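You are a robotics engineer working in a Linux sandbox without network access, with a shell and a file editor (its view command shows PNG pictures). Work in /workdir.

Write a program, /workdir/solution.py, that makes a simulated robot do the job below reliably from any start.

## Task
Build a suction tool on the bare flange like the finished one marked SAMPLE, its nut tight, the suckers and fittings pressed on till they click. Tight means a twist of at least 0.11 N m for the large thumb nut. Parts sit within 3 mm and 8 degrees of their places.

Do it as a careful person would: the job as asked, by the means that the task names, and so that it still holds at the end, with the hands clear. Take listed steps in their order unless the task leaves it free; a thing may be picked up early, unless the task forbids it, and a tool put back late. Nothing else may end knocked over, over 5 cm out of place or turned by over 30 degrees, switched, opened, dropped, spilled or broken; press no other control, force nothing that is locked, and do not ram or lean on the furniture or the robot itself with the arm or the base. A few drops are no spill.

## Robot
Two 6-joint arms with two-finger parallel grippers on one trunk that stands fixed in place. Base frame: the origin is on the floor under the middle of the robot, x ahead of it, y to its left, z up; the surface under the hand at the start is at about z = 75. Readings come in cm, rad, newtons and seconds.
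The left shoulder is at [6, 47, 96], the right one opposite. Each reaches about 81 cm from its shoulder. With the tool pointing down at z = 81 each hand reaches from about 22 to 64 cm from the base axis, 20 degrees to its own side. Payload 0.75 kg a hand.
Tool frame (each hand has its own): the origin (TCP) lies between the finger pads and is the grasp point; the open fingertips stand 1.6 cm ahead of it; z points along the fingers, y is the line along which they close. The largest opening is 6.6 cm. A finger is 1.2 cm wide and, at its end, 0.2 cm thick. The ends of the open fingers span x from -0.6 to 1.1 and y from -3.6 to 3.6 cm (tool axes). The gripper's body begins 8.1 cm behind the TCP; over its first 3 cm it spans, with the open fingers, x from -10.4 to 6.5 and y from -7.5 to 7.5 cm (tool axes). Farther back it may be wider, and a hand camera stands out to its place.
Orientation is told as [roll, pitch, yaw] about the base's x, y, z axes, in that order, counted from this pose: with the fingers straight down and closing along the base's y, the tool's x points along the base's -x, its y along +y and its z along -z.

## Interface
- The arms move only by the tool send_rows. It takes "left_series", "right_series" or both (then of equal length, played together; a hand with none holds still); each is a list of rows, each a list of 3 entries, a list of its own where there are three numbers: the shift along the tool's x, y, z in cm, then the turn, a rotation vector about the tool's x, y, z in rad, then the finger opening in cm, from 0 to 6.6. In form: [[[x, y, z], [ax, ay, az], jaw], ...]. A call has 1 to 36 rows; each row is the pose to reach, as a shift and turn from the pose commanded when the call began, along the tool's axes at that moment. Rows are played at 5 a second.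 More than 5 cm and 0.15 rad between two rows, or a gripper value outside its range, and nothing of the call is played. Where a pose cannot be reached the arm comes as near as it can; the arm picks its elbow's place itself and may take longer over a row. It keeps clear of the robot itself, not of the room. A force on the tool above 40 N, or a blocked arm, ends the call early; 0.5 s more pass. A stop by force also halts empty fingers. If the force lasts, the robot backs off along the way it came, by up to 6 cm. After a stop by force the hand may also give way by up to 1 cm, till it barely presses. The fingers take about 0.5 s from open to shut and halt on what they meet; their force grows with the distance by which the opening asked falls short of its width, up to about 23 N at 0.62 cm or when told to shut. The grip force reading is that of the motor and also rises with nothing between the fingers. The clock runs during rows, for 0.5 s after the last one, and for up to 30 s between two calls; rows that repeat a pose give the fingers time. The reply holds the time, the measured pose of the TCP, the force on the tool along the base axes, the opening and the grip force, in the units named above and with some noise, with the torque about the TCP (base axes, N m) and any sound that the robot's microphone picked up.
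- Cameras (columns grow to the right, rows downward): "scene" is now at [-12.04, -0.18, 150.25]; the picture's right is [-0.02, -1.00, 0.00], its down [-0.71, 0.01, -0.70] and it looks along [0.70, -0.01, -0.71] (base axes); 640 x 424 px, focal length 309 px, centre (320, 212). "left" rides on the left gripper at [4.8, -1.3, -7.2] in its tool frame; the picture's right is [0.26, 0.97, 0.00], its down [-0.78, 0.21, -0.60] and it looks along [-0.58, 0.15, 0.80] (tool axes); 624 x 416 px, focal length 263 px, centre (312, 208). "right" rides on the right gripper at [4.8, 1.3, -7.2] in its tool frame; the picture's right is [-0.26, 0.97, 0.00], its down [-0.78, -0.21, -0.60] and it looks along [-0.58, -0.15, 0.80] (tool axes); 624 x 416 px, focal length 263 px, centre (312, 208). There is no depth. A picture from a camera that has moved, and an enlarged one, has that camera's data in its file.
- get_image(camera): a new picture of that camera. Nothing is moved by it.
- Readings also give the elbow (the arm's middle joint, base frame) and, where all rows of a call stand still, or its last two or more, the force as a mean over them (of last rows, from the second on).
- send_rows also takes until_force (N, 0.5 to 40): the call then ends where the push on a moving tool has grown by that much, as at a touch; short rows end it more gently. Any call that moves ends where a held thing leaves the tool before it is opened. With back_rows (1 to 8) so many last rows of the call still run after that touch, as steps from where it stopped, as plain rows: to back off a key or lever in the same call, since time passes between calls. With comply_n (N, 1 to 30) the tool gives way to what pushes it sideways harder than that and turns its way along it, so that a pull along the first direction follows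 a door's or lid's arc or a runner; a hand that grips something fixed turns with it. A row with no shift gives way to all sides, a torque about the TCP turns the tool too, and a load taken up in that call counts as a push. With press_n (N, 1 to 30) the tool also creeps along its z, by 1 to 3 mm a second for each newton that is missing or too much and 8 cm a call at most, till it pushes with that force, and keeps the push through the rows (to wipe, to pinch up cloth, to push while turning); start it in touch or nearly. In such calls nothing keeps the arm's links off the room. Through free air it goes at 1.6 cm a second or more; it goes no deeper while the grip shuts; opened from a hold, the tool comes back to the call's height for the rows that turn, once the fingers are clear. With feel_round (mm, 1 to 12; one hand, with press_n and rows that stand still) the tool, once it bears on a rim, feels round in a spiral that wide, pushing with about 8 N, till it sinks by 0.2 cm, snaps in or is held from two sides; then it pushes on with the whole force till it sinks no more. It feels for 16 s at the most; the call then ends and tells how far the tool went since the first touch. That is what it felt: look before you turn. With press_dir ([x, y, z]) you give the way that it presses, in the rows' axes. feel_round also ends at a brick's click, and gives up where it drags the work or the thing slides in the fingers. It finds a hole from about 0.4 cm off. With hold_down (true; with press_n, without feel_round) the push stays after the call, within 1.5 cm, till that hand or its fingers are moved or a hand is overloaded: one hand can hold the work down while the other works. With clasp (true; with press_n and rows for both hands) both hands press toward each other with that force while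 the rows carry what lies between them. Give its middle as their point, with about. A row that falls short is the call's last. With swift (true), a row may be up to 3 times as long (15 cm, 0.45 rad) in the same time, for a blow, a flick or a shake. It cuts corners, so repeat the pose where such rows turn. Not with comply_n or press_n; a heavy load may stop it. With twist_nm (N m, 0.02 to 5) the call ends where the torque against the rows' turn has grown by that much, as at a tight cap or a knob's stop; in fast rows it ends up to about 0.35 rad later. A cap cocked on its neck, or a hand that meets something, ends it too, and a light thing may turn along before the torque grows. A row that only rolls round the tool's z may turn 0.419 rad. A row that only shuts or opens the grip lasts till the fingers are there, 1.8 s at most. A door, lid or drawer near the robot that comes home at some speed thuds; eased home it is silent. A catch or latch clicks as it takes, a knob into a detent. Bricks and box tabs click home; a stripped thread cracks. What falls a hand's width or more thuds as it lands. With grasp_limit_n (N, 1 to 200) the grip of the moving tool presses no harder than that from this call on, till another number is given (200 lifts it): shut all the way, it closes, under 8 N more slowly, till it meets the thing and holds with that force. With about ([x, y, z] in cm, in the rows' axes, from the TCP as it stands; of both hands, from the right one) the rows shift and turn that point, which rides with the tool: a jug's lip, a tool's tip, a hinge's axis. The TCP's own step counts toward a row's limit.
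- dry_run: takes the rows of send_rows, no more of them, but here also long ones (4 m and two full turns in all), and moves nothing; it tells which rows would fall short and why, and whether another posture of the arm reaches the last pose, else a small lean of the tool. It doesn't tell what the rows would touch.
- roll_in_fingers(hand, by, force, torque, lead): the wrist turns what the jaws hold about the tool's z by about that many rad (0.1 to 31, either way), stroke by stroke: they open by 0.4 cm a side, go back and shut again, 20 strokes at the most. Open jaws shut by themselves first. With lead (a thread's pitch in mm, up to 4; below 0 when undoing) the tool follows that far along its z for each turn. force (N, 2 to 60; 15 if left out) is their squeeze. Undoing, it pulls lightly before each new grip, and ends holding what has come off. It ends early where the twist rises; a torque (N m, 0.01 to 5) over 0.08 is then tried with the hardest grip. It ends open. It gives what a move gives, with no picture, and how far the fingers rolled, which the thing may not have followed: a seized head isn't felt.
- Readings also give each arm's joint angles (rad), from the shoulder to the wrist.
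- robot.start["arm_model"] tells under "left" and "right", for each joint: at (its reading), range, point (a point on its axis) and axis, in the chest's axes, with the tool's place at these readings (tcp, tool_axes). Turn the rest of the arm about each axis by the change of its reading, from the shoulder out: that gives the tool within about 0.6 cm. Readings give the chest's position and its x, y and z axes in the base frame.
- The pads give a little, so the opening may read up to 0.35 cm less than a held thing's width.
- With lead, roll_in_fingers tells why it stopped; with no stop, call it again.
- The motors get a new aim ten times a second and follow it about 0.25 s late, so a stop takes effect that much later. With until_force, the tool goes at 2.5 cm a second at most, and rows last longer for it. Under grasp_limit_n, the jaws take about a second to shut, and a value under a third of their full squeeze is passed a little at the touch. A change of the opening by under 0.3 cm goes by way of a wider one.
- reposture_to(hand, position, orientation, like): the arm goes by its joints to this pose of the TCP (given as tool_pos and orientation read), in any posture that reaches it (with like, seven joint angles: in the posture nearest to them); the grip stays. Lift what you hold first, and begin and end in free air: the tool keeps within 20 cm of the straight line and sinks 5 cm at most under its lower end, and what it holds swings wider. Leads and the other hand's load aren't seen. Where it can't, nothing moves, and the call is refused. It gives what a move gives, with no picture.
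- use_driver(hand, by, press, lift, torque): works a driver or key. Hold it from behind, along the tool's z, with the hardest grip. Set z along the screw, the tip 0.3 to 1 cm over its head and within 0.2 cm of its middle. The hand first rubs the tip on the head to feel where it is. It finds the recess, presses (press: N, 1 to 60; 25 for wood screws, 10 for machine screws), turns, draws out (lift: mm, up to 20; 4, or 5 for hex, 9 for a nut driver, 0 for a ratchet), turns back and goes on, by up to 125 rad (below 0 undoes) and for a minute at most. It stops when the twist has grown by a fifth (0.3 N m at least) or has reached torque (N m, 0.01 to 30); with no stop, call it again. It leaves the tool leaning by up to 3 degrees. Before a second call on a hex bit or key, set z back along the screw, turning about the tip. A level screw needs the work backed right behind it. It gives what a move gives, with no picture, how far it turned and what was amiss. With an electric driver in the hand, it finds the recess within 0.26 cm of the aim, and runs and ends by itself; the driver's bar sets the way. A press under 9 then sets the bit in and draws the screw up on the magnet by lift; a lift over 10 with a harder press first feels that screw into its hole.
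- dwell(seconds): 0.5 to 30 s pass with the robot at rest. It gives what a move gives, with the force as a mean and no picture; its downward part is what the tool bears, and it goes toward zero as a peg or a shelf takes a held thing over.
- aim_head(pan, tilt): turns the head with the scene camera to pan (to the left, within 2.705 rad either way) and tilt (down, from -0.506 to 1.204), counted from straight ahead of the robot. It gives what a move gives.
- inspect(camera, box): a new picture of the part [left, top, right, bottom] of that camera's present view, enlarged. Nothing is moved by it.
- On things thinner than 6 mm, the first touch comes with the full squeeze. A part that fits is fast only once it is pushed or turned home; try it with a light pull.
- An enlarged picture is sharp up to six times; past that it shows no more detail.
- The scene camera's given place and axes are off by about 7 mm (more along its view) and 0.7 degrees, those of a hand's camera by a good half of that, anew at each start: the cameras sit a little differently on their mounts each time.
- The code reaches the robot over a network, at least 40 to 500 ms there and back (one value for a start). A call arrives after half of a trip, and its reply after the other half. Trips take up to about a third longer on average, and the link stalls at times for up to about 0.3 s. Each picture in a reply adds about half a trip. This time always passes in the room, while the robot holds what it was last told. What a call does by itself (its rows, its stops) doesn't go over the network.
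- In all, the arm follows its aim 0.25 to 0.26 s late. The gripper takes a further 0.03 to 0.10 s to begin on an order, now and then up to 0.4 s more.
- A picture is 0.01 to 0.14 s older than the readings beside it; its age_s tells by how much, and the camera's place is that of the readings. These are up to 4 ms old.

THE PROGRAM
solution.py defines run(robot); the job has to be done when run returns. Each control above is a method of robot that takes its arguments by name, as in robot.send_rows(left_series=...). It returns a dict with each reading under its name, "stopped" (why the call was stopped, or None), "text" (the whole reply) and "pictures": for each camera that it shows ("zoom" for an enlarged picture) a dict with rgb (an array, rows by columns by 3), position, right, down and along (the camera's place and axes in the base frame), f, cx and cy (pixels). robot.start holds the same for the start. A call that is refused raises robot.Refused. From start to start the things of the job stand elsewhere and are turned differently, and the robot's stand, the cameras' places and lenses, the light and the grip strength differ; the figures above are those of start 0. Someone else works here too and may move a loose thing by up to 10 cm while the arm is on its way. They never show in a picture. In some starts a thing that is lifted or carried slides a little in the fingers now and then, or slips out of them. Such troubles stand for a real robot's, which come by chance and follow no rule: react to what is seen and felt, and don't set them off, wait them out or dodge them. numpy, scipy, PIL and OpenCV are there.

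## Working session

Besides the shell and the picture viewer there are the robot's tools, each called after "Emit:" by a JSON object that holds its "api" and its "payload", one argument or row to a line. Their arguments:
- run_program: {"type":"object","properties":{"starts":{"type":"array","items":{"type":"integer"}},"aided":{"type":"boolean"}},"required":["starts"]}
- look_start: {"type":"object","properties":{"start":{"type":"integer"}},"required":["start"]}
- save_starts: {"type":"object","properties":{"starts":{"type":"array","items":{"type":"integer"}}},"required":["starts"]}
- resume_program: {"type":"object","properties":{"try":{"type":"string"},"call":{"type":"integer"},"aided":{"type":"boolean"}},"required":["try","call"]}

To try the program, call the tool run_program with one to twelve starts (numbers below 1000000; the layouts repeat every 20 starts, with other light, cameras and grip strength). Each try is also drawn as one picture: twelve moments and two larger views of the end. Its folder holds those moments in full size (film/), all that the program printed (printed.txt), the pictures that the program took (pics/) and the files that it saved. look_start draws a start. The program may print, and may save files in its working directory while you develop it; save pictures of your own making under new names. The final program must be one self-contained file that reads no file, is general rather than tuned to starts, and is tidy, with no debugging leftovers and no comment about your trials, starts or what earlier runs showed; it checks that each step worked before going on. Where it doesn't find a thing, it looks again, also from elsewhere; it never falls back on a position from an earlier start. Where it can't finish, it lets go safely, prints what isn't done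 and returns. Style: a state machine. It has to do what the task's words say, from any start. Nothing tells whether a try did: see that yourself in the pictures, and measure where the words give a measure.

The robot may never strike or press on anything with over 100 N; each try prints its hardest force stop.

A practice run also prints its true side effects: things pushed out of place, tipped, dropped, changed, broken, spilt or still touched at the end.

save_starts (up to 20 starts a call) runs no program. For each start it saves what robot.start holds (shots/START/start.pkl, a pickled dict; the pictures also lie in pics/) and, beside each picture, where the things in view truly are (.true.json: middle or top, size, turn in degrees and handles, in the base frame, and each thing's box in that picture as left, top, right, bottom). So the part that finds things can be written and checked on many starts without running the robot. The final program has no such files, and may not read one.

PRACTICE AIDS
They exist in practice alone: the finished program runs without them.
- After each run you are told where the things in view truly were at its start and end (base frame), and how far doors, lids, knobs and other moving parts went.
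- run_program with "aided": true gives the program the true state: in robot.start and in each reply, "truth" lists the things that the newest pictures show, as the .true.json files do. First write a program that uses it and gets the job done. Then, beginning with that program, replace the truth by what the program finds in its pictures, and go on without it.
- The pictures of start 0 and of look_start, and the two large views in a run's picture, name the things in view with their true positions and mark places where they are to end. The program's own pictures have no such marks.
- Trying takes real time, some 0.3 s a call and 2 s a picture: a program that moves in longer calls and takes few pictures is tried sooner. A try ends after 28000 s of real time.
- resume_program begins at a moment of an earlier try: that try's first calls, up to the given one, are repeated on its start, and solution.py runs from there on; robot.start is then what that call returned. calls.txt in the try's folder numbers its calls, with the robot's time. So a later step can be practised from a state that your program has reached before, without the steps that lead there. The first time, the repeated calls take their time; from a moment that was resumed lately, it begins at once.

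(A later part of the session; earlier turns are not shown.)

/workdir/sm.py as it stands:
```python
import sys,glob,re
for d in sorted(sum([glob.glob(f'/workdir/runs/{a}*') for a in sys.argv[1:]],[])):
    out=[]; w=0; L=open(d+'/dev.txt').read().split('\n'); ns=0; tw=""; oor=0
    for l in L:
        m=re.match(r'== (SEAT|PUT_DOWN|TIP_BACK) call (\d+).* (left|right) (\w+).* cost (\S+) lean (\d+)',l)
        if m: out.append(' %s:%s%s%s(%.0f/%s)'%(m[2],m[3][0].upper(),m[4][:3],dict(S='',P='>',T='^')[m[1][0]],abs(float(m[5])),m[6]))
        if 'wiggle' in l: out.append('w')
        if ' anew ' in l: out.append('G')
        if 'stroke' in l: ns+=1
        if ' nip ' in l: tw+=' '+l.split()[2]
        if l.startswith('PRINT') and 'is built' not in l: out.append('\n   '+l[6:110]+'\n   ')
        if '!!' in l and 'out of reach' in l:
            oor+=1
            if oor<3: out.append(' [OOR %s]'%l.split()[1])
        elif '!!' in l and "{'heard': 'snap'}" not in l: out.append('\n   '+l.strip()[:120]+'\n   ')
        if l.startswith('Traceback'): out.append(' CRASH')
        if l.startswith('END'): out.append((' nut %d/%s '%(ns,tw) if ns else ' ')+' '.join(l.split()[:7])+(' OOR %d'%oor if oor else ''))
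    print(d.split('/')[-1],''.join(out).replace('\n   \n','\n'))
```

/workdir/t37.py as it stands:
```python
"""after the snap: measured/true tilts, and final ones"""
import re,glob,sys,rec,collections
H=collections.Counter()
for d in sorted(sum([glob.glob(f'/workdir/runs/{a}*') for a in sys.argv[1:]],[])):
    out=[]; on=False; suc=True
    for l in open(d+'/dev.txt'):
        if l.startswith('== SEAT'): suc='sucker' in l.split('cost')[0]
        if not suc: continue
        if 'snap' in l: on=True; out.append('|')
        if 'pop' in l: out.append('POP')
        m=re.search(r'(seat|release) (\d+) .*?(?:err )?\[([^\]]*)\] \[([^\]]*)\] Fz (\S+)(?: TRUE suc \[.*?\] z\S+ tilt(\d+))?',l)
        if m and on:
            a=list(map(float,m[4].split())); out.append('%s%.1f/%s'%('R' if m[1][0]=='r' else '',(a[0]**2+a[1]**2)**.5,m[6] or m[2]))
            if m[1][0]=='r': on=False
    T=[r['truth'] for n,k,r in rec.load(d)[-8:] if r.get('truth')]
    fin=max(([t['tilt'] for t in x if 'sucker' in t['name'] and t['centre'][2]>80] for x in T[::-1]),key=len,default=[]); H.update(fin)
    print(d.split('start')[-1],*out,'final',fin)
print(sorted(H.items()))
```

```bash
cd /workdir; for s in runs/031*; do python3 sm.py $(basename $s) | head -24; done; python3 t37.py 031
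```

```text
031_start42  45:Rwhi>(0/0) 63:Lfla>(0/1) 81:Rhos(1/7)w 110:Lsil(0/1)wG
   !! 137 {'heard': 'pop'}
    152:Lred(1/1)w 181:Lbla(1/1)w 219:Rwhi(4/0)w 252:Rthu(0/7) 450:Lsuc(10/3) 491:Rsuc(0/3)w 537:Lsuc(0/1) 578:Rsuc(0/3) nut 7/ 0.21 END call 601 t 855.8 real 1275
031_start50  45:Rwhi>(0/1) 63:Lfla>(0/7) 81:Rhos(0/15)w 106:Rsil(0/7) 130:Lred(1/10) 158:Lbla(1/7)ww 198:Rwhi(10/0)w 238:Lthu(1/7) 402:Rsuc(0/2) 439:Lsuc(0/7)w 473:Lsuc(0/1) 506:Rsuc(0/1) nut 7/ 0.21 END call 535 t 870.3 real 1191
031_start51  44:Rhos(1/15)w
   57 SEAT: the hose fitting cannot be made out in the fingers 0.40/107 0.40/107 0.40/107
    67:Rhos(1/15) 91:Rsil(1/1)w 122:Lred(1/7) 149:Lbla(4/0)w 187:Rwhi(1/0) 219:Rthu(0/5)w 377:Rsuc(0/8) 413:Lsuc(0/9) 441:Lsuc(0/2) 471:Rsuc(0/2) nut 7/ 0.23 END call 499 t 762.0 real 1020
031_start52  45:Lfla>(0/7) 63:Rhos(0/0) 88:Rsil(0/8) 113:Lred(1/2) 139:Lbla>(0/7) 156:Lbla(1/1)
   !! 157 {'stopped': 'stopped in row 7 (left hand): the held thing left the tool; the commanded pose is now the measured o
   157 SEAT: stopped in row 7 (left hand): the held thing left the tool; the commanded pose is now the meas
   187 examined PLAN [38.6  13.73] t0 [0.71 0.71 0.71] TRUE bla [39.8, 11.9] z75.0 tilt0 yaw161.0
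    197:Lbla(1/0) 231:Rwhi(2/0)ww 279:Lthu(0/1)w 468:Lsuc(0/12) 500:Rsuc(0/7)
   528 PICK: the sucker is not where it was seen 0.06/91 0.06/92
   542 examined PLAN [ 29.12 -12.87] t0 [0.89 0.89 0.27] TRUE suc [30.5, -14.6] z75.0 tilt0 yaw14.0
   547 examined PLAN [40.48 14.06] t0 [0.9  0.9  0.26] TRUE suc [41.7, 12.3] z75.0 tilt0 yaw58.0
    556:Lsuc(0/0) 588:Rsuc(0/1)w nut 7/ 0.21 END call 621 t 856.7 real 1241
031_start53  44:Rfla>(2/30)
   !! 45 {'stopped': 'stopped in row 11 (right hand): the held thing left the tool; the commanded pose is now the measured 
   45 PUT_DOWN: stopped in row 11 (right hand): the held thing left the tool; the commanded pose is now the
    68:Lfla>(1/23) 85:Lhos(0/15) 111:Rsil(2/22)ww 138:Lred(1/7) 165:Lbla(1/1) 200:Rwhi>(0/7) 218:Lwhi(11/7) 254:Lthu(0/0) 413:Rsuc(1/22) 448:Rsuc(1/23) 483:Lsuc(0/2) 522:Lsuc(0/12) nut 7/ 0.28 END call 550 t 845.4 real 1161
031_start54  45:Rsuc>(0/8) 63:Lfla>(0/0) 81:Rhos(4/7)G
   !! 104 {'heard': 'pop'}
    114:Lhos(0/1) 131:Rsil(0/1)wG
   !! 164 {'heard': 'pop'}
    178:Lred(1/2) 204:Lbla(1/0) 237:Lwhi>(5/7) 254:Lwhi(1/1) 288:Rthu(0/7) 447:Lsuc(0/7)w 484:Lsuc(0/3) 513:Lsuc(0/1) 542:Rsuc(0/2) nut 7/ 0.23 END call 568 t 805.2 real 1095
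031_start55  45:Rsuc>(0/1) 63:Lsuc>(0/7) 81:Lhos>(0/0) 98:Lfla>(1/30) 116:Lhos(1/8)w 143:Lsil(0/14)w 176:Lred(1/9) 201:Lbla(1/7)w 240:Rwhi(4/1) 274:Rthu(0/14)w 436:Lsuc(0/1)w 472:Rsuc(0/1) 503:Lsuc(0/1) 534:Rsuc(0/3) nut 7/ 0.17 END call 558 t 916.1 real 1271
031_start56 
   38 PICK: the black cross arm is not where it was seen 0.25/268 0.14/369
    58:Lsuc>(0/7) 75:Lfla>(1/22) 93:Rhos(1/15)
   125 pull test True
    137:Rsil(1/7) 161:Lred(1/9)
   183 examined PLAN [38.72 15.97] t0 [0.73 0.73 0.27] TRUE bla [37.7, 17.0] z75.0 tilt0 yaw117.0
    192:Lbla(1/0) 224:Rwhi(2/1)ww 263:Rthu(0/7)w 460:Rsuc(3/44)ww 499:Lsuc(0/12) 531:Lsuc(0/2)
   555 PRESS: the sucker does not click home 
    565:Lsuc(0/15)w 619:Rsuc(14/24)w nut 7/ 0.21 END call 656 t 947.0 real 1499
031_start57  45:Lfla>(0/7) 63:Rhos(0/1)w 90:Rsil(0/8)w 120:Lred(1/0) 146:Lbla(1/6) 181:Rwhi(5/0) 215:Lthu(0/2)w 369:Rsuc(0/10) 411:Lsuc(0/1)w 447:Rsuc(0/2)w 489:Lsuc(0/3) nut 7/ 0.25 END call 519 t 849.8 real 1251
031_start58  44:Rred>(0/1) 61:Rfla>(0/7) 78:Rhos(1/8)w 104:Rsil(0/0)
   138 pull test True
    150:Rred(1/1)w 180:Lbla(1/1)w 220:Rwhi(4/1)
   !! 221 {'stopped': 'stopped in row 7 (right hand): the held thing left the tool; the commanded pose is now the measured 
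   221 SEAT: stopped in row 7 (right hand): the held thing left the tool; the commanded pose is now the mea
   251 examined PLAN [ 36.12 -29.97] t0 [0.82 0.82 0.51] TRUE whi [34.6, -29.9] z75.0 tilt0 yaw164.0
    260:Rwhi(4/1)w 297:Rthu(0/0) 458:Rsuc(0/11) 490:Lsuc(0/7) 521:Lsuc(0/2) 557:Rsuc(0/3) nut 7/ 0.27 END call 590 t 965.6 real 1471
031_start59  46:Rsuc>(0/1) 65:Lfla>(0/0) 83:Rhos(0/8) 108:Lsil(0/2) 132:Lred(1/2)w 161:Lbla(1/1) 196:Rwhi(1/0)w 233:Rthu(0/1)w 395:Lsuc(0/6) 432:Lsuc(0/1)w 464:Lsuc(0/1) 504:Rsuc(0/1) nut 7/ 0.26 END call 529 t 708.7 real 953
42 | 0.7/2 R0.7/478 | 4.2/3 0.4/1 R0.4/524 | 3.2/3 0.1/2 R0.1/565 | 2.2/2 R2.2/594 final [0, 1, 2, 0]
50 | 2.2/3 R2.2/426 | 2.3/1 R2.3/460 | 1.9/1 R1.9/492 | 0.8/2 R0.8/528 final [2, 1, 1, 0]
51 | 1.9/5 R1.9/400 | 1.9/0 R1.9/429 | 1.3/1 R1.3/458 | 2.5/1 R2.5/492 final [1, 1, 1, 3]
52 | 0.5/1 R0.5/487 | 1.9/1 R1.9/522 | 1.8/1 R1.8/575 | 0.2/2 R0.2/614 final [3, 1, 1, 1]
53 | 2.1/2 R2.1/436 | 0.2/2 R0.2/470 | 3.3/2 1.9/2 R1.9/510 | 1.9/5 R1.9/543 final [2, 6, 0, 2]
54 | 0.2/1 R0.2/472 | 2.8/2 R2.8/501 | 1.7/0 R1.7/529 | 0.8/1 R0.8/561 final [3, 0, 2, 1]
55 | 1.0/1 R1.0/459 | 1.5/2 R1.5/490 | 2.5/1 R2.5/521 | 1.3/1 R1.3/551 final [1, 2, 1, 1]
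56 | 2.5/2 R2.5/485 | 1.1/3 R1.1/518 | 0.4/6 R0.4/605 | 3.0/3 0.9/2 R0.9/649 final [2, 1, 2, 1]
57 | 2.5/4 R2.5/397 | 0.5/3 R0.5/434 | 0.6/3 R0.6/476 | 1.3/1 R1.3/512 final [0, 1, 1, 1]
58 | 1.1/2 R1.1/477 | 1.0/1 R1.0/509 | 1.3/4 R1.3/543 | 2.9/4 0.2/1 R0.2/583 final [1, 0, 2, 0]
59 | 3.2/1 0.4/2 R0.4/419 | 1.0/1 R1.0/452 | 2.5/2 R2.5/490 | 2.2/0 R2.2/522 final [2, 1, 2, 1]
[(0, 8), (1, 21), (2, 11), (3, 3), (6, 1)]
```

```bash
cd /workdir && ls && cat build.sh && wc src/*.py && cat solution.py
```

```text
__pycache__
build.sh
core.py
core_v1.py
dbg.py
dev.py
dev.txt
ed.py
exp1.py
exp2.py
exp3.py
lay.py
lg.sh
lib0.py
m1.py
m2.py
m3.py
m4.py
m5.py
m6.py
mont.py
off.py
pic.py
pic2.py
pics
rec.py
resume.py
resume.txt
runs
scen.py
sheet.py
shots
sm.py
solution.py
src
src_v1
src_v2
src_v3
start0
stub.py
t1.py
t10.py
t11.py
t12.py
t13.py
t14.py
t15.py
t16.py
t17.py
t18.py
t19.py
t2.py
t20.py
t21.py
t22.py
t23.py
t24.py
t25.py
t26.py
t27.py
t28.py
t29.py
t3.py
t30.py
t31.py
t32.py
t33.py
t34.py
t35.py
t36.py
t37.py
t4.py
t5.py
t6.py
t7.py
t8.py
t9.py
tab.py
tags.py
tr.py
v
vis0.py
#!/bin/bash
cd /workdir; cat src/*.py > core.py
   136    459   3644 src/a_geometry.py
   341   1929  15075 src/b_shapes.py
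   196   1165   9915 src/c_vision.py
   200   1322  11569 src/d_survey.py
   335   1925  16995 src/e_hand.py
   258   1622  14041 src/f_planning.py
   625   2919  29228 src/g_job.py
  2091  11341 100467 total
import sys,os; os.environ['OMP_NUM_THREADS']='1'; os.environ['OPENBLAS_NUM_THREADS']='1'; sys.path.insert(0,'/workdir')
from dev import run
```

```bash
cd /workdir && cat src/g_job.py
```

```text
# ---------------------------------------------------------------- the job

SEEN = 0.4            # the share of its edges that a thing has to show
SEATED_SPREAD = (0.1, 0.1, 0.15, 0.03, 0.03, 1e-4)
ENTERED = 0.22        # how deep a part has to be to have found its hole or pin
TIGHT = 0.11          # the least twist on the nut, in N m
BUMP = 22             # the force, in N, that ends a move through what should be free air
PATIENCE = 120        # how many states one step may take


class State(Enum):
    SURVEY = auto()
    SEARCH = auto()
    CALIBRATE = auto()
    PLAN = auto()
    EXAMINE = auto()
    PICK = auto()
    PUT_DOWN = auto()
    SEAT = auto()
    PRESS = auto()
    CHECK = auto()
    TIGHTEN = auto()
    INSPECT = auto()
    RECOVER = auto()
    FINISH = auto()
    END = auto()


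class Job:
    """The state machine. Each state is the method of that name, and gives the next state."""

    def __init__(self, robot):
        self.robot = robot
        self.hands = [Hand(robot, side) for side in ("left", "right")]
        self.hand = self.hands[0]  # the one at work
        self.bench = Bench()
        self.transfer = None
        self.holding = False
        self.picked_at = None
        self.pending = None  # the step whose part is on the flange but not known to be home
        self.suspect = None  # the part that is to be examined
        self.setbacks = 0    # since the last pick

    def run(self, state=State.SURVEY):
        spent = Counter()
        while state is not State.END:
            stage = len(self.bench.done) + self.bench.tight
            spent[stage] += 1
            if spent[stage] > PATIENCE:
                state = State.FINISH
            try:
                state = getattr(self, state.name.lower())()
            except (Setback, self.robot.Refused) as trouble:
                print(f"{state.name}: {trouble}")
                self.setbacks += 1
                spent[stage] += 5
                state = State.RECOVER

    # states

    def survey(self):
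        for hand in self.hands:
            self.withdraw(hand)
        self.robot.aim_head(pan=0, tilt=0.95)
        whole = Picture(self.robot.get_image(camera="scene")["pictures"]["scene"])
        boxes = [zoom_box(whole, lifted(rectangle(15, 18) + [x, y], BENCH), 1) for x in (30, 55) for y in (30, 0, -30)]
        survey = Survey([Picture(self.robot.inspect(camera="scene", box=box)["pictures"]["zoom"]) for box in boxes])
        bench = self.bench
        if bench.flange:
            bench.flange, bench.flange_was = None, bench.flange.frame
        if not self.holding:
            bench.sample, bench.loose = None, []
        bench.take_stock(survey)
        if not self.holding:
            bench.clutter = Relief(heights=survey.clutter())
            for thing in bench.loose:
                thing.doubtful |= self.setbacks > 0 and self.transfer is not None and thing.kind is self.transfer.thing.kind
        return State.PLAN

    def search(self):
        """Looks with the hands' cameras for what the head camera has missed: over the bench, then at the flange."""
        bench = self.bench
        for hand in self.hands:
            self.take_turn(hand)
            side = np.sign(hand.shoulder[1])
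            for x, y, heading in ((30, 8, -0.3), (44, 14, -0.4), (36, 26, 0.3), (46, 16, -2.6)):
                self.travel(hand, pose([x, side * y, 96], tool_axes(side * heading, -0.1)), OPEN)
                bench.take_stock(Survey([hand.look()]))
                if not bench.missing:
                    return State.PLAN
        if bench.flange and self.take_turn(self.nearest_hand(bench.flange)).calibrated:
            for _ in self.views_of(bench.flange.position, 11.5, 5, (0.8, -0.8, -2.3, 2.3)):
                bench.search_flange(self.sight(bench.flange, 1.2))
                if not bench.missing:
                    return State.PLAN
        bench.mirages = []
        raise Setback(f"the {bench.missing.name} is nowhere to be seen")

    def calibrate(self):
        hand = self.take_turn(next(hand for hand in self.hands if not hand.calibrated))
        flange = Thing(FLANGE, self.bench.flange.shape, self.bench.flange.frame)
        outward, sightings, mounts = hand.toward(flange.position), [], []
        for turn, lean, height, back in ((0, 0, 15, 3), (0.9, 0, 12, 0), (0, 0.45, 12, 10), (-0.9, 0, 12, 0), (0, 0, 11.5, 2)):
            place = flange.position + height * UP - back * level(outward + turn) - 2 * level(outward)
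            self.travel(hand, pose(place, tool_axes(outward + turn, lean)), OPEN, rest=2)
            if len(mounts) < 2:
                mounts.append(calibrate_camera(hand))
                hand.mount = max(mounts, key=lambda mount: mount[0])[1]
            picture = hand.look(flange.corners, 1 if sightings else 2)
            found = fit([picture], flange.shape, flange.frame, [1.2, 1.2, 0.6, 0.05, 0.05, 0.07],
                        pose(flange.position + 2 * UP))
            if found.share < SEEN:
                raise Setback("the flange is not where it was seen")
            sightings.append((hand.joints, hand.reading, inv(picture.frame) @ found.frame))
            hand.zero, offset, flange.frame = calibrate_joints(hand, sightings, flange.frame)
        hand.mount, hand.calibrated = offset @ hand.mount, True
        hand.shift_origin(self.bench.flange.position * [1, 1, 0] - flange.position * [1, 1, 0])
        return State.PLAN

    def plan(self):
        bench = self.bench
        if self.pending and bench.flange:
            return State.CHECK
        if NUT_ON in bench.done and bench.flange and not bench.tight:
            return State.TIGHTEN
        if bench.missing:
            return State.SEARCH
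        if not all(hand.calibrated for hand in self.hands):
            return State.CALIBRATE
        if not bench.next_steps:
            return State.INSPECT
        if self.holding:
            self.adopt(self.plan_for_held())
            return State.SEAT if self.transfer.step else State.PUT_DOWN
        self.suspect = next((thing for thing in bench.parts(bench.next_steps[0].kind) if thing.doubtful), None)
        if self.suspect is None:
            transfer = self.plan_work_place() or self.plan_step()
            if not transfer.thing.doubtful:
                self.adopt(transfer)
                return State.PICK
            self.suspect = transfer.thing
        return State.EXAMINE

    def examine(self):
        """Looks at a part from two sides, to see whether it is there and how it lies."""
        thing = self.suspect
        self.bench.mirages.append(thing)
        self.take_turn(self.nearest_hand(thing))
        pictures = [self.look_at(thing, 2.5) for _ in self.views_of(thing.middle, 4, 2)]
        pictures.sort(key=lambda picture: -len(picture.visible_edges(thing.shape, thing.frame)[0]))
        share, frame = self.bench.best_rest(thing, pictures)
        if share < SEEN + 0.15 * (not thing.kind.round):
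            return State.SURVEY
        self.bench.mirages.remove(thing)
        thing.frame, thing.doubtful = frame, False
        return State.PLAN

    def pick(self):
        transfer, thing = self.transfer, self.transfer.thing
        hand = self.take_turn(transfer.hand)
        thing.frame = transfer.start
        self.travel(hand, shifted(drawn_back(thing.frame @ transfer.grasp, 2.2), 2.8 * UP), transfer.width + PICK_SPARE)
        self.sight(thing, 0.7)
        hand.move(drawn_back(thing.frame @ transfer.grasp, 2.2), stride=1.5, until_force=BUMP)
        self.sight(thing, 0.15)
        goal = shifted(thing.frame @ transfer.grasp, hand.SETTLE * UP)
        hand.move(drawn_back(goal, 0.6), stride=0.8, until_force=BUMP)
        hand.move(goal, stride=0.4)
        hand.line_up(apply(goal, FINGERTIP), goal, 0.15)
        held = inv(hand.frame) @ thing.frame
        transfer.grasp = inv(shifted(held, apply(held, thing.kind.grip * UP) * [0, -1, 0]))
        hand.grip(thing.kind, transfer.width)
        self.holding, self.picked_at, self.setbacks, hand.clicked = True, thing.frame, 0, False
        if self.pending:
            return State.SEAT
        hand.rise(1.8, stride=0.6)
        self.sight_held()
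        return State.PLAN

    def put_down(self):
        thing = self.transfer.thing
        self.travel(self.hand, self.goal(1.5))
        with suppress(Setback):
            self.sight_held()
        self.hand.move(self.goal(0.7), stride=1)
        self.hand.move(self.goal(-0.45), stride=0.25, push=0)
        if self.height > 0.6:
            self.bench.clutter = Relief([(thing.shape, self.transfer.end)], self.bench.clutter.heights)
            raise Setback(f"something lies under the {thing.kind.name}")
        self.release()
        thing.doubtful = not thing.upright
        if not thing.doubtful:
            self.sight(thing, 0.3)
        return State.PLAN

    def seat(self):
        step = self.transfer.step
        if not self.pending:
            self.travel(self.hand, self.goal(step.gates[0] + 2.5))
        self.sight_seat(0.6)
        for gate in step.gates:
            if self.height > gate - ENTERED and not any(self.enter(gate) for _ in range(4)):
                raise Setback(f"the {step.kind.name} does not find its way on")
        return State.PRESS

    def press(self):
        step = self.pending = self.transfer.step
        if not step.clicks:
            self.lower_home()
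        elif not self.click_home():
            self.pending = None
            raise Setback(f"the {step.kind.name} does not click home")
        elif step.kind is SUCKER:
            self.set_upright()
        self.release()
        return self.completed() if step.clicks and self.hand.clicked else State.CHECK

    def check(self):
        """Sees where on the flange the last part has come to rest, and takes it again unless it is home."""
        step, flange, frame = self.pending, self.bench.flange, None
        for found in (self.find_on_flange(step) for _ in self.views_of_flange()):
            if found.share > SEEN:
                frame = found.frame
                if step.clicks:
                    break
                if step.is_seated(inv(flange.frame) @ frame):
                    return self.completed()
        if frame is None:
            self.pending = None
            return State.SURVEY
        self.transfer = Planner(self.bench, self.hands, Thing(step.kind, step.kind.shape, frame)).in_place(step)
        return State.PICK

    def tighten(self):
        hand, flange = self.take_turn(self.nearest_hand(self.bench.flange)), self.bench.flange
        opening = NUT.width + 2

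        def over_stud(height):
            axes = tool_axes(hand.toward(flange.position) + hand.ROLL)
            return tool_at(apply(flange.frame, height * UP), axes, FINGERTIP * [0.45, 0, 1])

        self.travel(hand, over_stud(STUD_TOP + 3), opening)
        self.sight(flange, 0.6)
        hand.move(over_stud(STUD_TOP + 1), stride=1)
        friction, margin = hand.wrist_friction(), 0.05
        for _ in range(16):
            hand.roll_to(-hand.ROLL)
            self.sight(flange, 0.25)
            height = self.nut_height()
            goal = over_stud(height + 0.55)
            hand.move(goal, stride=0.4)
            hand.line_up(apply(goal, FINGERTIP), goal, 0.12)
            hand.grip(NUT)
            seated = self.run_nut_down(height - NUT_HOME[2, 3], friction)
            twist = self.nip_nut(friction, TIGHT + margin) if seated else 0.0
            hand.let_go(opening)
            if twist > TIGHT + margin:
                hand.rise(3.5, push=0)
                self.bench.tight = True
                self.bench.rebuild()
                self.sight(flange, 0.6)
                return State.PLAN
            if twist > TIGHT:
                margin *= 0.75
        raise Setback("the nut does not get tight")

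    def inspect(self):
        """Looks the finished tool over, and takes up again any step whose part isn't there."""
        self.take_turn(self.nearest_hand(self.bench.flange))
        unseen = [step for step in self.bench.done if step.clicks]
        for _ in self.views_of_flange():
            picture = self.sight(self.bench.flange, 0.4)
            unseen = [step for step in unseen if self.fit_on_flange(picture, step, SEATED_SPREAD).share < SEEN]
            if not unseen:
                return State.FINISH
        self.bench.done = [step for step in self.bench.done if step not in unseen]
        raise Setback(f"the {unseen[0].name} is not to be seen")

    def recover(self):
        hand = self.hand
        if self.holding and (self.pending or not hand.holds):
            self.release()
        elif not self.holding and hand.jaw == 0:
            hand.let_go(hand.opening + RELEASE_SPARE)
        if self.setbacks > 2:
            self.pending = None
        hand.rise(2, stride=0.5)
        hand.untwist()
        return State.PLAN if self.holding and self.transfer.thing is self.bench.flange else State.SURVEY

    def finish(self):
        for _ in range(3):
            with suppress(Setback, self.robot.Refused):
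                if self.holding:
                    self.transfer = self.plan_put_down()
                    self.put_down()
                for hand in self.hands:
                    self.withdraw(hand)
        left = [step.name for step in STEPS if step not in self.bench.done] + ["nut tightened"] * (not self.bench.tight)
        print("Not done: " + ", ".join(left) if left else "The suction tool is built.")
        return State.END

    # planning

    def adopt(self, transfer):
        if not np.isfinite(transfer.cost):
            raise Setback(f"no hand can move the {transfer.thing.kind.name}")
        self.transfer = transfer

    def completed(self):
        self.bench.done.append(self.pending)
        self.bench.rebuild()
        self.pending = None
        return State.PLAN

    def nearest_hand(self, thing):
        return min(self.hands, key=lambda hand: norm(thing.position - hand.shoulder))

    def plan_work_place(self):
        """The next transfer that readies the work place, if one is needed."""
        bench = self.bench
        hemmed = [thing for thing in bench.parts(bench.next_steps[0].kind) if norm(thing.position - bench.flange.position) < 10
                  and Planner(bench, self.hands, thing).at_start.min() > 1.5 * Planner.DETOUR]
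        if bench.tight and not hemmed:
            return None
        place, blockers = bench.work_place(self.hands, hemmed)
        if blockers:
            keep_free = self.bench.flange.frame if place is None else place
            return Planner(self.bench, self.hands, blockers[0]).to_free_spot(self.hands, keep_free)
        return None if place is None else Planner(self.bench, self.hands, self.bench.flange).to_frame(place)

    def plan_step(self):
        """Pairs the next parts with their seats and begins with the hardest pair."""
        steps, flange = self.bench.next_steps, self.bench.flange.frame
        planners = [Planner(self.bench, self.hands, thing) for thing in self.bench.parts(steps[0].kind)]
        transfers = [[planner.to_seat(step, flange) for step in steps] for planner in planners]
        costs = np.array([[min(transfer.cost, 30) for transfer in row] for row in transfers])
        row, column = max(zip(*linear_sum_assignment(costs)), key=lambda pair: costs[pair])
        options = [transfers[row][column]]
        if options[0].cost > 1.5 * Planner.DETOUR:
            options.append(planners[row].to_free_spot(self.hands, flange))
        return min(options, key=lambda transfer: transfer.cost)

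    def plan_for_held(self):
        """Goes on with the grasp as it has turned out; after trouble, puts the thing down for a new grasp."""
        transfer, flange = self.transfer, self.bench.flange.frame
        planner = Planner(self.bench, self.hands, transfer.thing, transfer)
        onward = planner.to_seat(transfer.step, flange) if transfer.step else planner.to_frame(transfer.end)
        return onward if np.isfinite(onward.cost) and self.setbacks < (2 if transfer.step else 1) else self.plan_put_down()

    def plan_put_down(self):
        """Takes the held thing to a free spot, or else back to where it came from."""
        planner = Planner(self.bench, self.hands, self.transfer.thing, self.transfer)
        if self.bench.flange not in (None, planner.thing):
            transfer = planner.to_free_spot(self.hands, self.bench.flange.frame)
            if np.isfinite(transfer.cost):
                return transfer
        return planner.to_frame(self.picked_at)

    # moving

    def travel(self, hand, goal, opening=None, rest=1):
        """Takes the hand and its load over everything on the way, and as far down to the goal as is clear."""
        load = self.transfer.thing if self.holding and hand is self.transfer.hand else None
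        points = gripper_points(max(hand.opening, opening or 0))
        if load:
            points = np.vstack([points, apply(inv(self.transfer.grasp), np.vstack(load.shape.points))])
        elif opening:
            hand.jaw = opening
        way = np.array([hand.frame] + hand.path(hand.frame, hand.within_reach(goal), 2.0))
        overlaps = [relief.overlap(apply_each(way, points)) for relief in (self.bench.relief(load), self.bench.clutter)]
        clear = way[:, 2, 3] + np.maximum(*overlaps)[:, -1] + 1.8
        hand.move(*(shifted(frame, max(height - frame[2, 3], 0) * UP)
                    for frame, height in ((way[0], clear.max()), (goal, clear.max()), (goal, clear[-1]))), rest=rest)

    def withdraw(self, hand):
        if self.holding and hand is self.transfer.hand:
            self.travel(hand, pose([36, 24 * np.sign(hand.shoulder[1]), BENCH + 8], tool_axes(0)))
            self.transfer.thing.frame = self.held_frame
        elif norm(hand.frame[:3, 3] - hand.home[:3, 3]) > 4:
            self.travel(hand, hand.home, rest=0)

    def take_turn(self, hand):
        self.withdraw(next(other for other in self.hands if other is not hand))
        self.hand = hand
        return hand

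    @property
    def held_frame(self):
        return self.transfer.hand.frame @ inv(self.transfer.grasp)

    @property
    def height(self):
        """How far the held thing is above the end of its transfer."""
        return self.held_frame[2, 3] - self.transfer.end[2, 3]

    def askew(self, lean):
        """Whether the held part leans by more than this, or has gone down beside its seat."""
        miss = inv(self.transfer.end) @ self.held_frame
        return tilt(miss) > lean or norm(miss[:2, 3]) > 0.6 or miss[2, 3] < -0.7

    def goal(self, height):
        return shifted(self.transfer.end @ self.transfer.grasp, height * UP)

    def enter(self, gate):
        """Lines the held part up over a hole or a pin and eases it on."""
        hand = self.hand
        hand.move(self.goal(gate + 0.5), stride=1)
        self.sight_seat(0.12)
        hand.line_up(self.transfer.end[:3, 3] + gate * UP, self.goal(gate), 0.09)
        hand.rise(gate - 0.45 - self.height, stride=0.25, push=0)
        for push, radius in ((1.5, 0.2), (2.5, 0.35), (3.5, 0.5)):
            if self.has_entered(gate):
                return True
            if self.askew(0.13):
                return False
            hand.rise(-0.05, push=push)
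            if self.height > gate - ENTERED:
                self.wiggle(radius)
        return self.has_entered(gate)

    def has_entered(self, gate):
        if self.height < gate - ENTERED:
            self.sight_seat(0.15)
        return self.hand.clicked or self.height < gate - ENTERED and not self.askew(0.13)

    def wiggle(self, radius, above=0.0):
        """Rubs round with the held part, drawing the point so far above its foot over the seat."""
        turn = 0 if self.transfer.thing.kind.round else 0.15 * radius
        self.hand.wiggle(apply(self.held_frame, above * UP), apply(self.transfer.end, above * UP), radius, turn)

    def lower_home(self):
        """Lowers a loosely fitting part to its seat, pushing and rubbing where it catches."""
        for push in (0, 2, 4, 7):
            self.hand.rise(-self.height - 0.1, stride=0.3, push=push, rest=3)
            self.sight_seat(0.15)
            if self.height < 0.12:
                return
            self.wiggle(0.2, self.transfer.thing.kind.grip + 0.6)

    def click_home(self):
        """Pushes harder step by step, keeping the part square on its seat. True once it is fast."""
        hand, top = self.hand, self.transfer.thing.kind.grip + 0.6
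        for push in (1, 5, 8, 10, 12, 15):
            if not hand.clicked:
                hand.line_up(apply(self.transfer.end, (self.height + top) * UP), self.goal(self.height), 0.12, True)
            if not hand.clicked:
                hand.rise(-self.height - 0.1, stride=0.3, push=push, rest=3)
            if hand.clicked:
                return True
            self.sight_seat(0.15)
            if self.askew(0.2):
                return False
            if self.askew(0.08):
                hand.relax()
                hand.move(self.goal(max(self.height, 0.25)), stride=0.3, push=0)
            elif self.height < 0.35 and self.fingers_bear():
                self.grip_higher()
            elif self.height > 0.4:
                self.wiggle(0.2, top)
            elif push > 11:
                break
        return hand.clicked or self.holds_fast()

    def set_upright(self):
        """Rights a sucker that has clicked home, since it stays at any lean that it is left with."""
        hand = self.hand
        for _ in range(3):
            hand.relax(push=2)
            self.sight_seat(0.15)
            if not self.askew(0.05):
                return
            hand.move(self.goal(self.height), stride=0.3, push=2)
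            hand.line_up(apply(self.transfer.end, 2 * SUCKER.middle), self.goal(self.height), 0.06, True)

    def holds_fast(self):
        """A light pull, under which a part that has clicked home tips the flange instead of leaving its seat."""
        hand = self.hand
        hand.clicked = True
        hand.relax()
        before = hand.frame
        hand.rise(0.3, stride=0.15, push=-2.5, rest=2)
        self.sight_seat(0.15, tipped=True)
        if self.height > 0.25:
            hand.clicked = False
        else:
            hand.move(before, stride=0.15, push=2)
            self.sight_seat(0.15, tipped=True)
        return hand.clicked

    def fingers_bear(self):
        """Whether the fingertips are down on the work."""
        fingers = apply(self.hand.frame, gripper_points(self.hand.opening))
        return self.bench.relief(self.transfer.thing).overlap(fingers)[0] > -0.15

    def grip_higher(self):
        """Takes a part that stands in its seat anew, so that the fingertips cannot bear on the work."""
        hand, thing = self.hand, self.transfer.thing
        thing.frame = self.held_frame
        hand.let_go(thing.kind.width + 0.6)
        hand.rise(0.3)
        hand.grip(thing.kind)
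        self.transfer.grasp = inv(thing.frame) @ hand.frame

    def release(self):
        thing = self.transfer.thing
        thing.frame = self.held_frame
        self.hand.let_go(self.transfer.width + RELEASE_SPARE)
        self.holding, self.pending = False, self.transfer.step
        if self.pending and thing in self.bench.loose:
            self.bench.loose.remove(thing)
        self.hand.move(drawn_back(self.hand.frame, 3), stride=0.8)

    def run_nut_down(self, gap, friction):
        """One stroke, which feels for the seat when the gap is small. True if the twist has begun to rise."""
        hand, near = self.hand, gap < 2.5 * PITCH
        hand.relax(push=5)
        while hand.rolled < hand.ROLL - 0.1:
            hand.roll_to(min(hand.rolled + 0.35, hand.ROLL) if near else hand.ROLL)
            if near and hand.twist - friction > 0.8 * TIGHT and hand.mean_twist() - friction > 0.85 * TIGHT:
                return True
        return False

    def nip_nut(self, friction, enough):
        """Turns on in small steps, pressing the flange to the bench. Gives the greatest twist on the nut."""
        hand, twists = self.hand, [0.0, 0.0]
        hand.relax(push=8)
        while len(twists) < 9 and max(twists[:-1]) < enough and hand.rolled < hand.ROLL + 0.1:
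            hand.roll_to(hand.rolled + 0.11)
            twists.append(hand.mean_twist() - friction)
        return max(twists)

    # looking

    def look_at(self, thing, margin):
        picture = self.hand.look(thing.corners, margin)
        if self.holding:
            self.transfer.thing.frame = self.held_frame
        picture.blockers += [body for body in self.bench.bodies(thing) if norm(body[1][:3, 3] - thing.position) < 14]
        return picture

    def sight(self, thing, spread, tipped=False):
        """Measures a thing on the bench anew, whose place is known to within spread."""
        picture = self.look_at(thing, 0.3 + 2.5 * spread)
        standing = thing.kind.round and abs(thing.frame[2, 2]) > 0.9
        turn = 1e-4 if standing else 0.4 * spread if thing.kind.round else 0.02 + 0.1 * spread
        rise, lean = (0.3, 0.05) if tipped else (0.15, 0.01) if thing is self.bench.flange else (0.06, 0.004)
        for shift, turn in ((spread, turn), (0.8, 4 * turn)):
            found = fit([picture], thing.shape, thing.frame, [shift, shift, rise, lean, lean, turn])
            if found.share > SEEN and norm(found.frame[:3, 3] - thing.position) < 2.5:
                thing.frame = found.frame
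                return picture
        raise Setback(f"the {thing.kind.name} is not where it was seen")

    def sight_held(self):
        """Measures how the thing sits in the fingers."""
        thing, hand = self.transfer.thing, self.hand
        if not hand.holds:
            raise Setback(f"the {thing.kind.name} is no longer in the fingers")
        thing.frame = self.held_frame
        picture = hand.look(thing.corners, 0.8)
        axes = (thing.frame if thing.kind.round else hand.frame)[:3, :3]
        pivot, fits = pose(apply(hand.frame, FINGERTIP - thing.kind.depth * UP), axes), []
        for slide, swing in ((0.15, 0.06), (0.5, 0.2), (0.6, 0.6)):
            cant = 0.03 if hand.width == thing.kind.width else swing
            spread = [slide, 0.08, slide, cant, swing, 1e-4 if thing.kind.round else 0.03]
            fits.append(fit([picture], thing.shape, self.held_frame, spread, pivot))
            found = max(fits, key=lambda one: one.share)
            if found.share > 0.65:
                break
        if found.share < SEEN:
            raise Setback(f"the {thing.kind.name} cannot be made out in the fingers")
        self.transfer.grasp = inv(found.frame) @ hand.frame

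    def sight_seat(self, spread, tipped=False):
        """Measures both the held part and its seat."""
        transfer, step, flange = self.transfer, self.transfer.step, self.bench.flange
        self.sight_held()
        picture = self.sight(flange, spread, tipped)
        seat = flange.frame @ step.seat
        if step.carrier:
            carrier = self.fit_on_flange(picture, step.carrier, [0.04, 0.04, 0.04, 0.01, 0.01, 0.03])
            if carrier.share > SEEN:
                seat = carrier.frame @ inv(step.carrier.seat) @ step.seat
        transfer.end = min(seat @ step.kind.symmetries, key=lambda end: abs(spin(inv(end) @ transfer.end)))

    def fit_on_flange(self, picture, step, spread, height=0.0):
        flange = self.bench.flange
        others = assembly([other for other in self.bench.done if other is not step], self.bench.tight)
        picture.blockers.append((others, flange.frame))
        found = fit([picture], step.kind.shape, shifted(flange.frame @ step.seat, height * UP), spread)
        picture.blockers.pop()
        return found

    def views_of(self, place, height, back, turns=(0.8, -0.8)):
        """Takes the hand to several views of a place, one after the other."""
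        for turn in turns:
            heading = self.hand.toward(place) + turn
            self.travel(self.hand, tool_at(place + height * UP - back * level(heading), tool_axes(heading)), OPEN)
            yield

    def views_of_flange(self):
        place = self.bench.flange.position
        if norm((self.hand.frame[:3, 3] - place)[:2]) < 8:
            yield
        yield from self.views_of(place, 11.5, 5)

    def find_on_flange(self, step):
        """The best fit of this step's part at its seat or on the way there."""
        picture = self.sight(self.bench.flange, 0.4)
        spread = [0.1, 0.1, 0.25, 0.04, 0.04, 1e-4 if step.kind.round else 0.05]
        fits = [self.fit_on_flange(picture, step, spread, height) for height in (0, step.gates[-1])]
        return max(fits, key=lambda one: one.share)

    def nut_height(self):
        flange = self.bench.flange
        picture = self.hand.look(apply(flange.frame @ NUT_ON.seat, NUT.shape.corners), 1.5)
        found = self.fit_on_flange(picture, NUT_ON, [0.02, 0.02, 0.35, 0.005, 0.005, 1e-4], -0.45)
        if found.share < SEEN:
            raise Setback("the nut cannot be made out on the stud")
        return np.clip((inv(flange.frame) @ found.frame)[2, 3], NUT_HOME[2, 3], NUT_ON.seat[2, 3])


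def run(robot):
    Job(robot).run()
```

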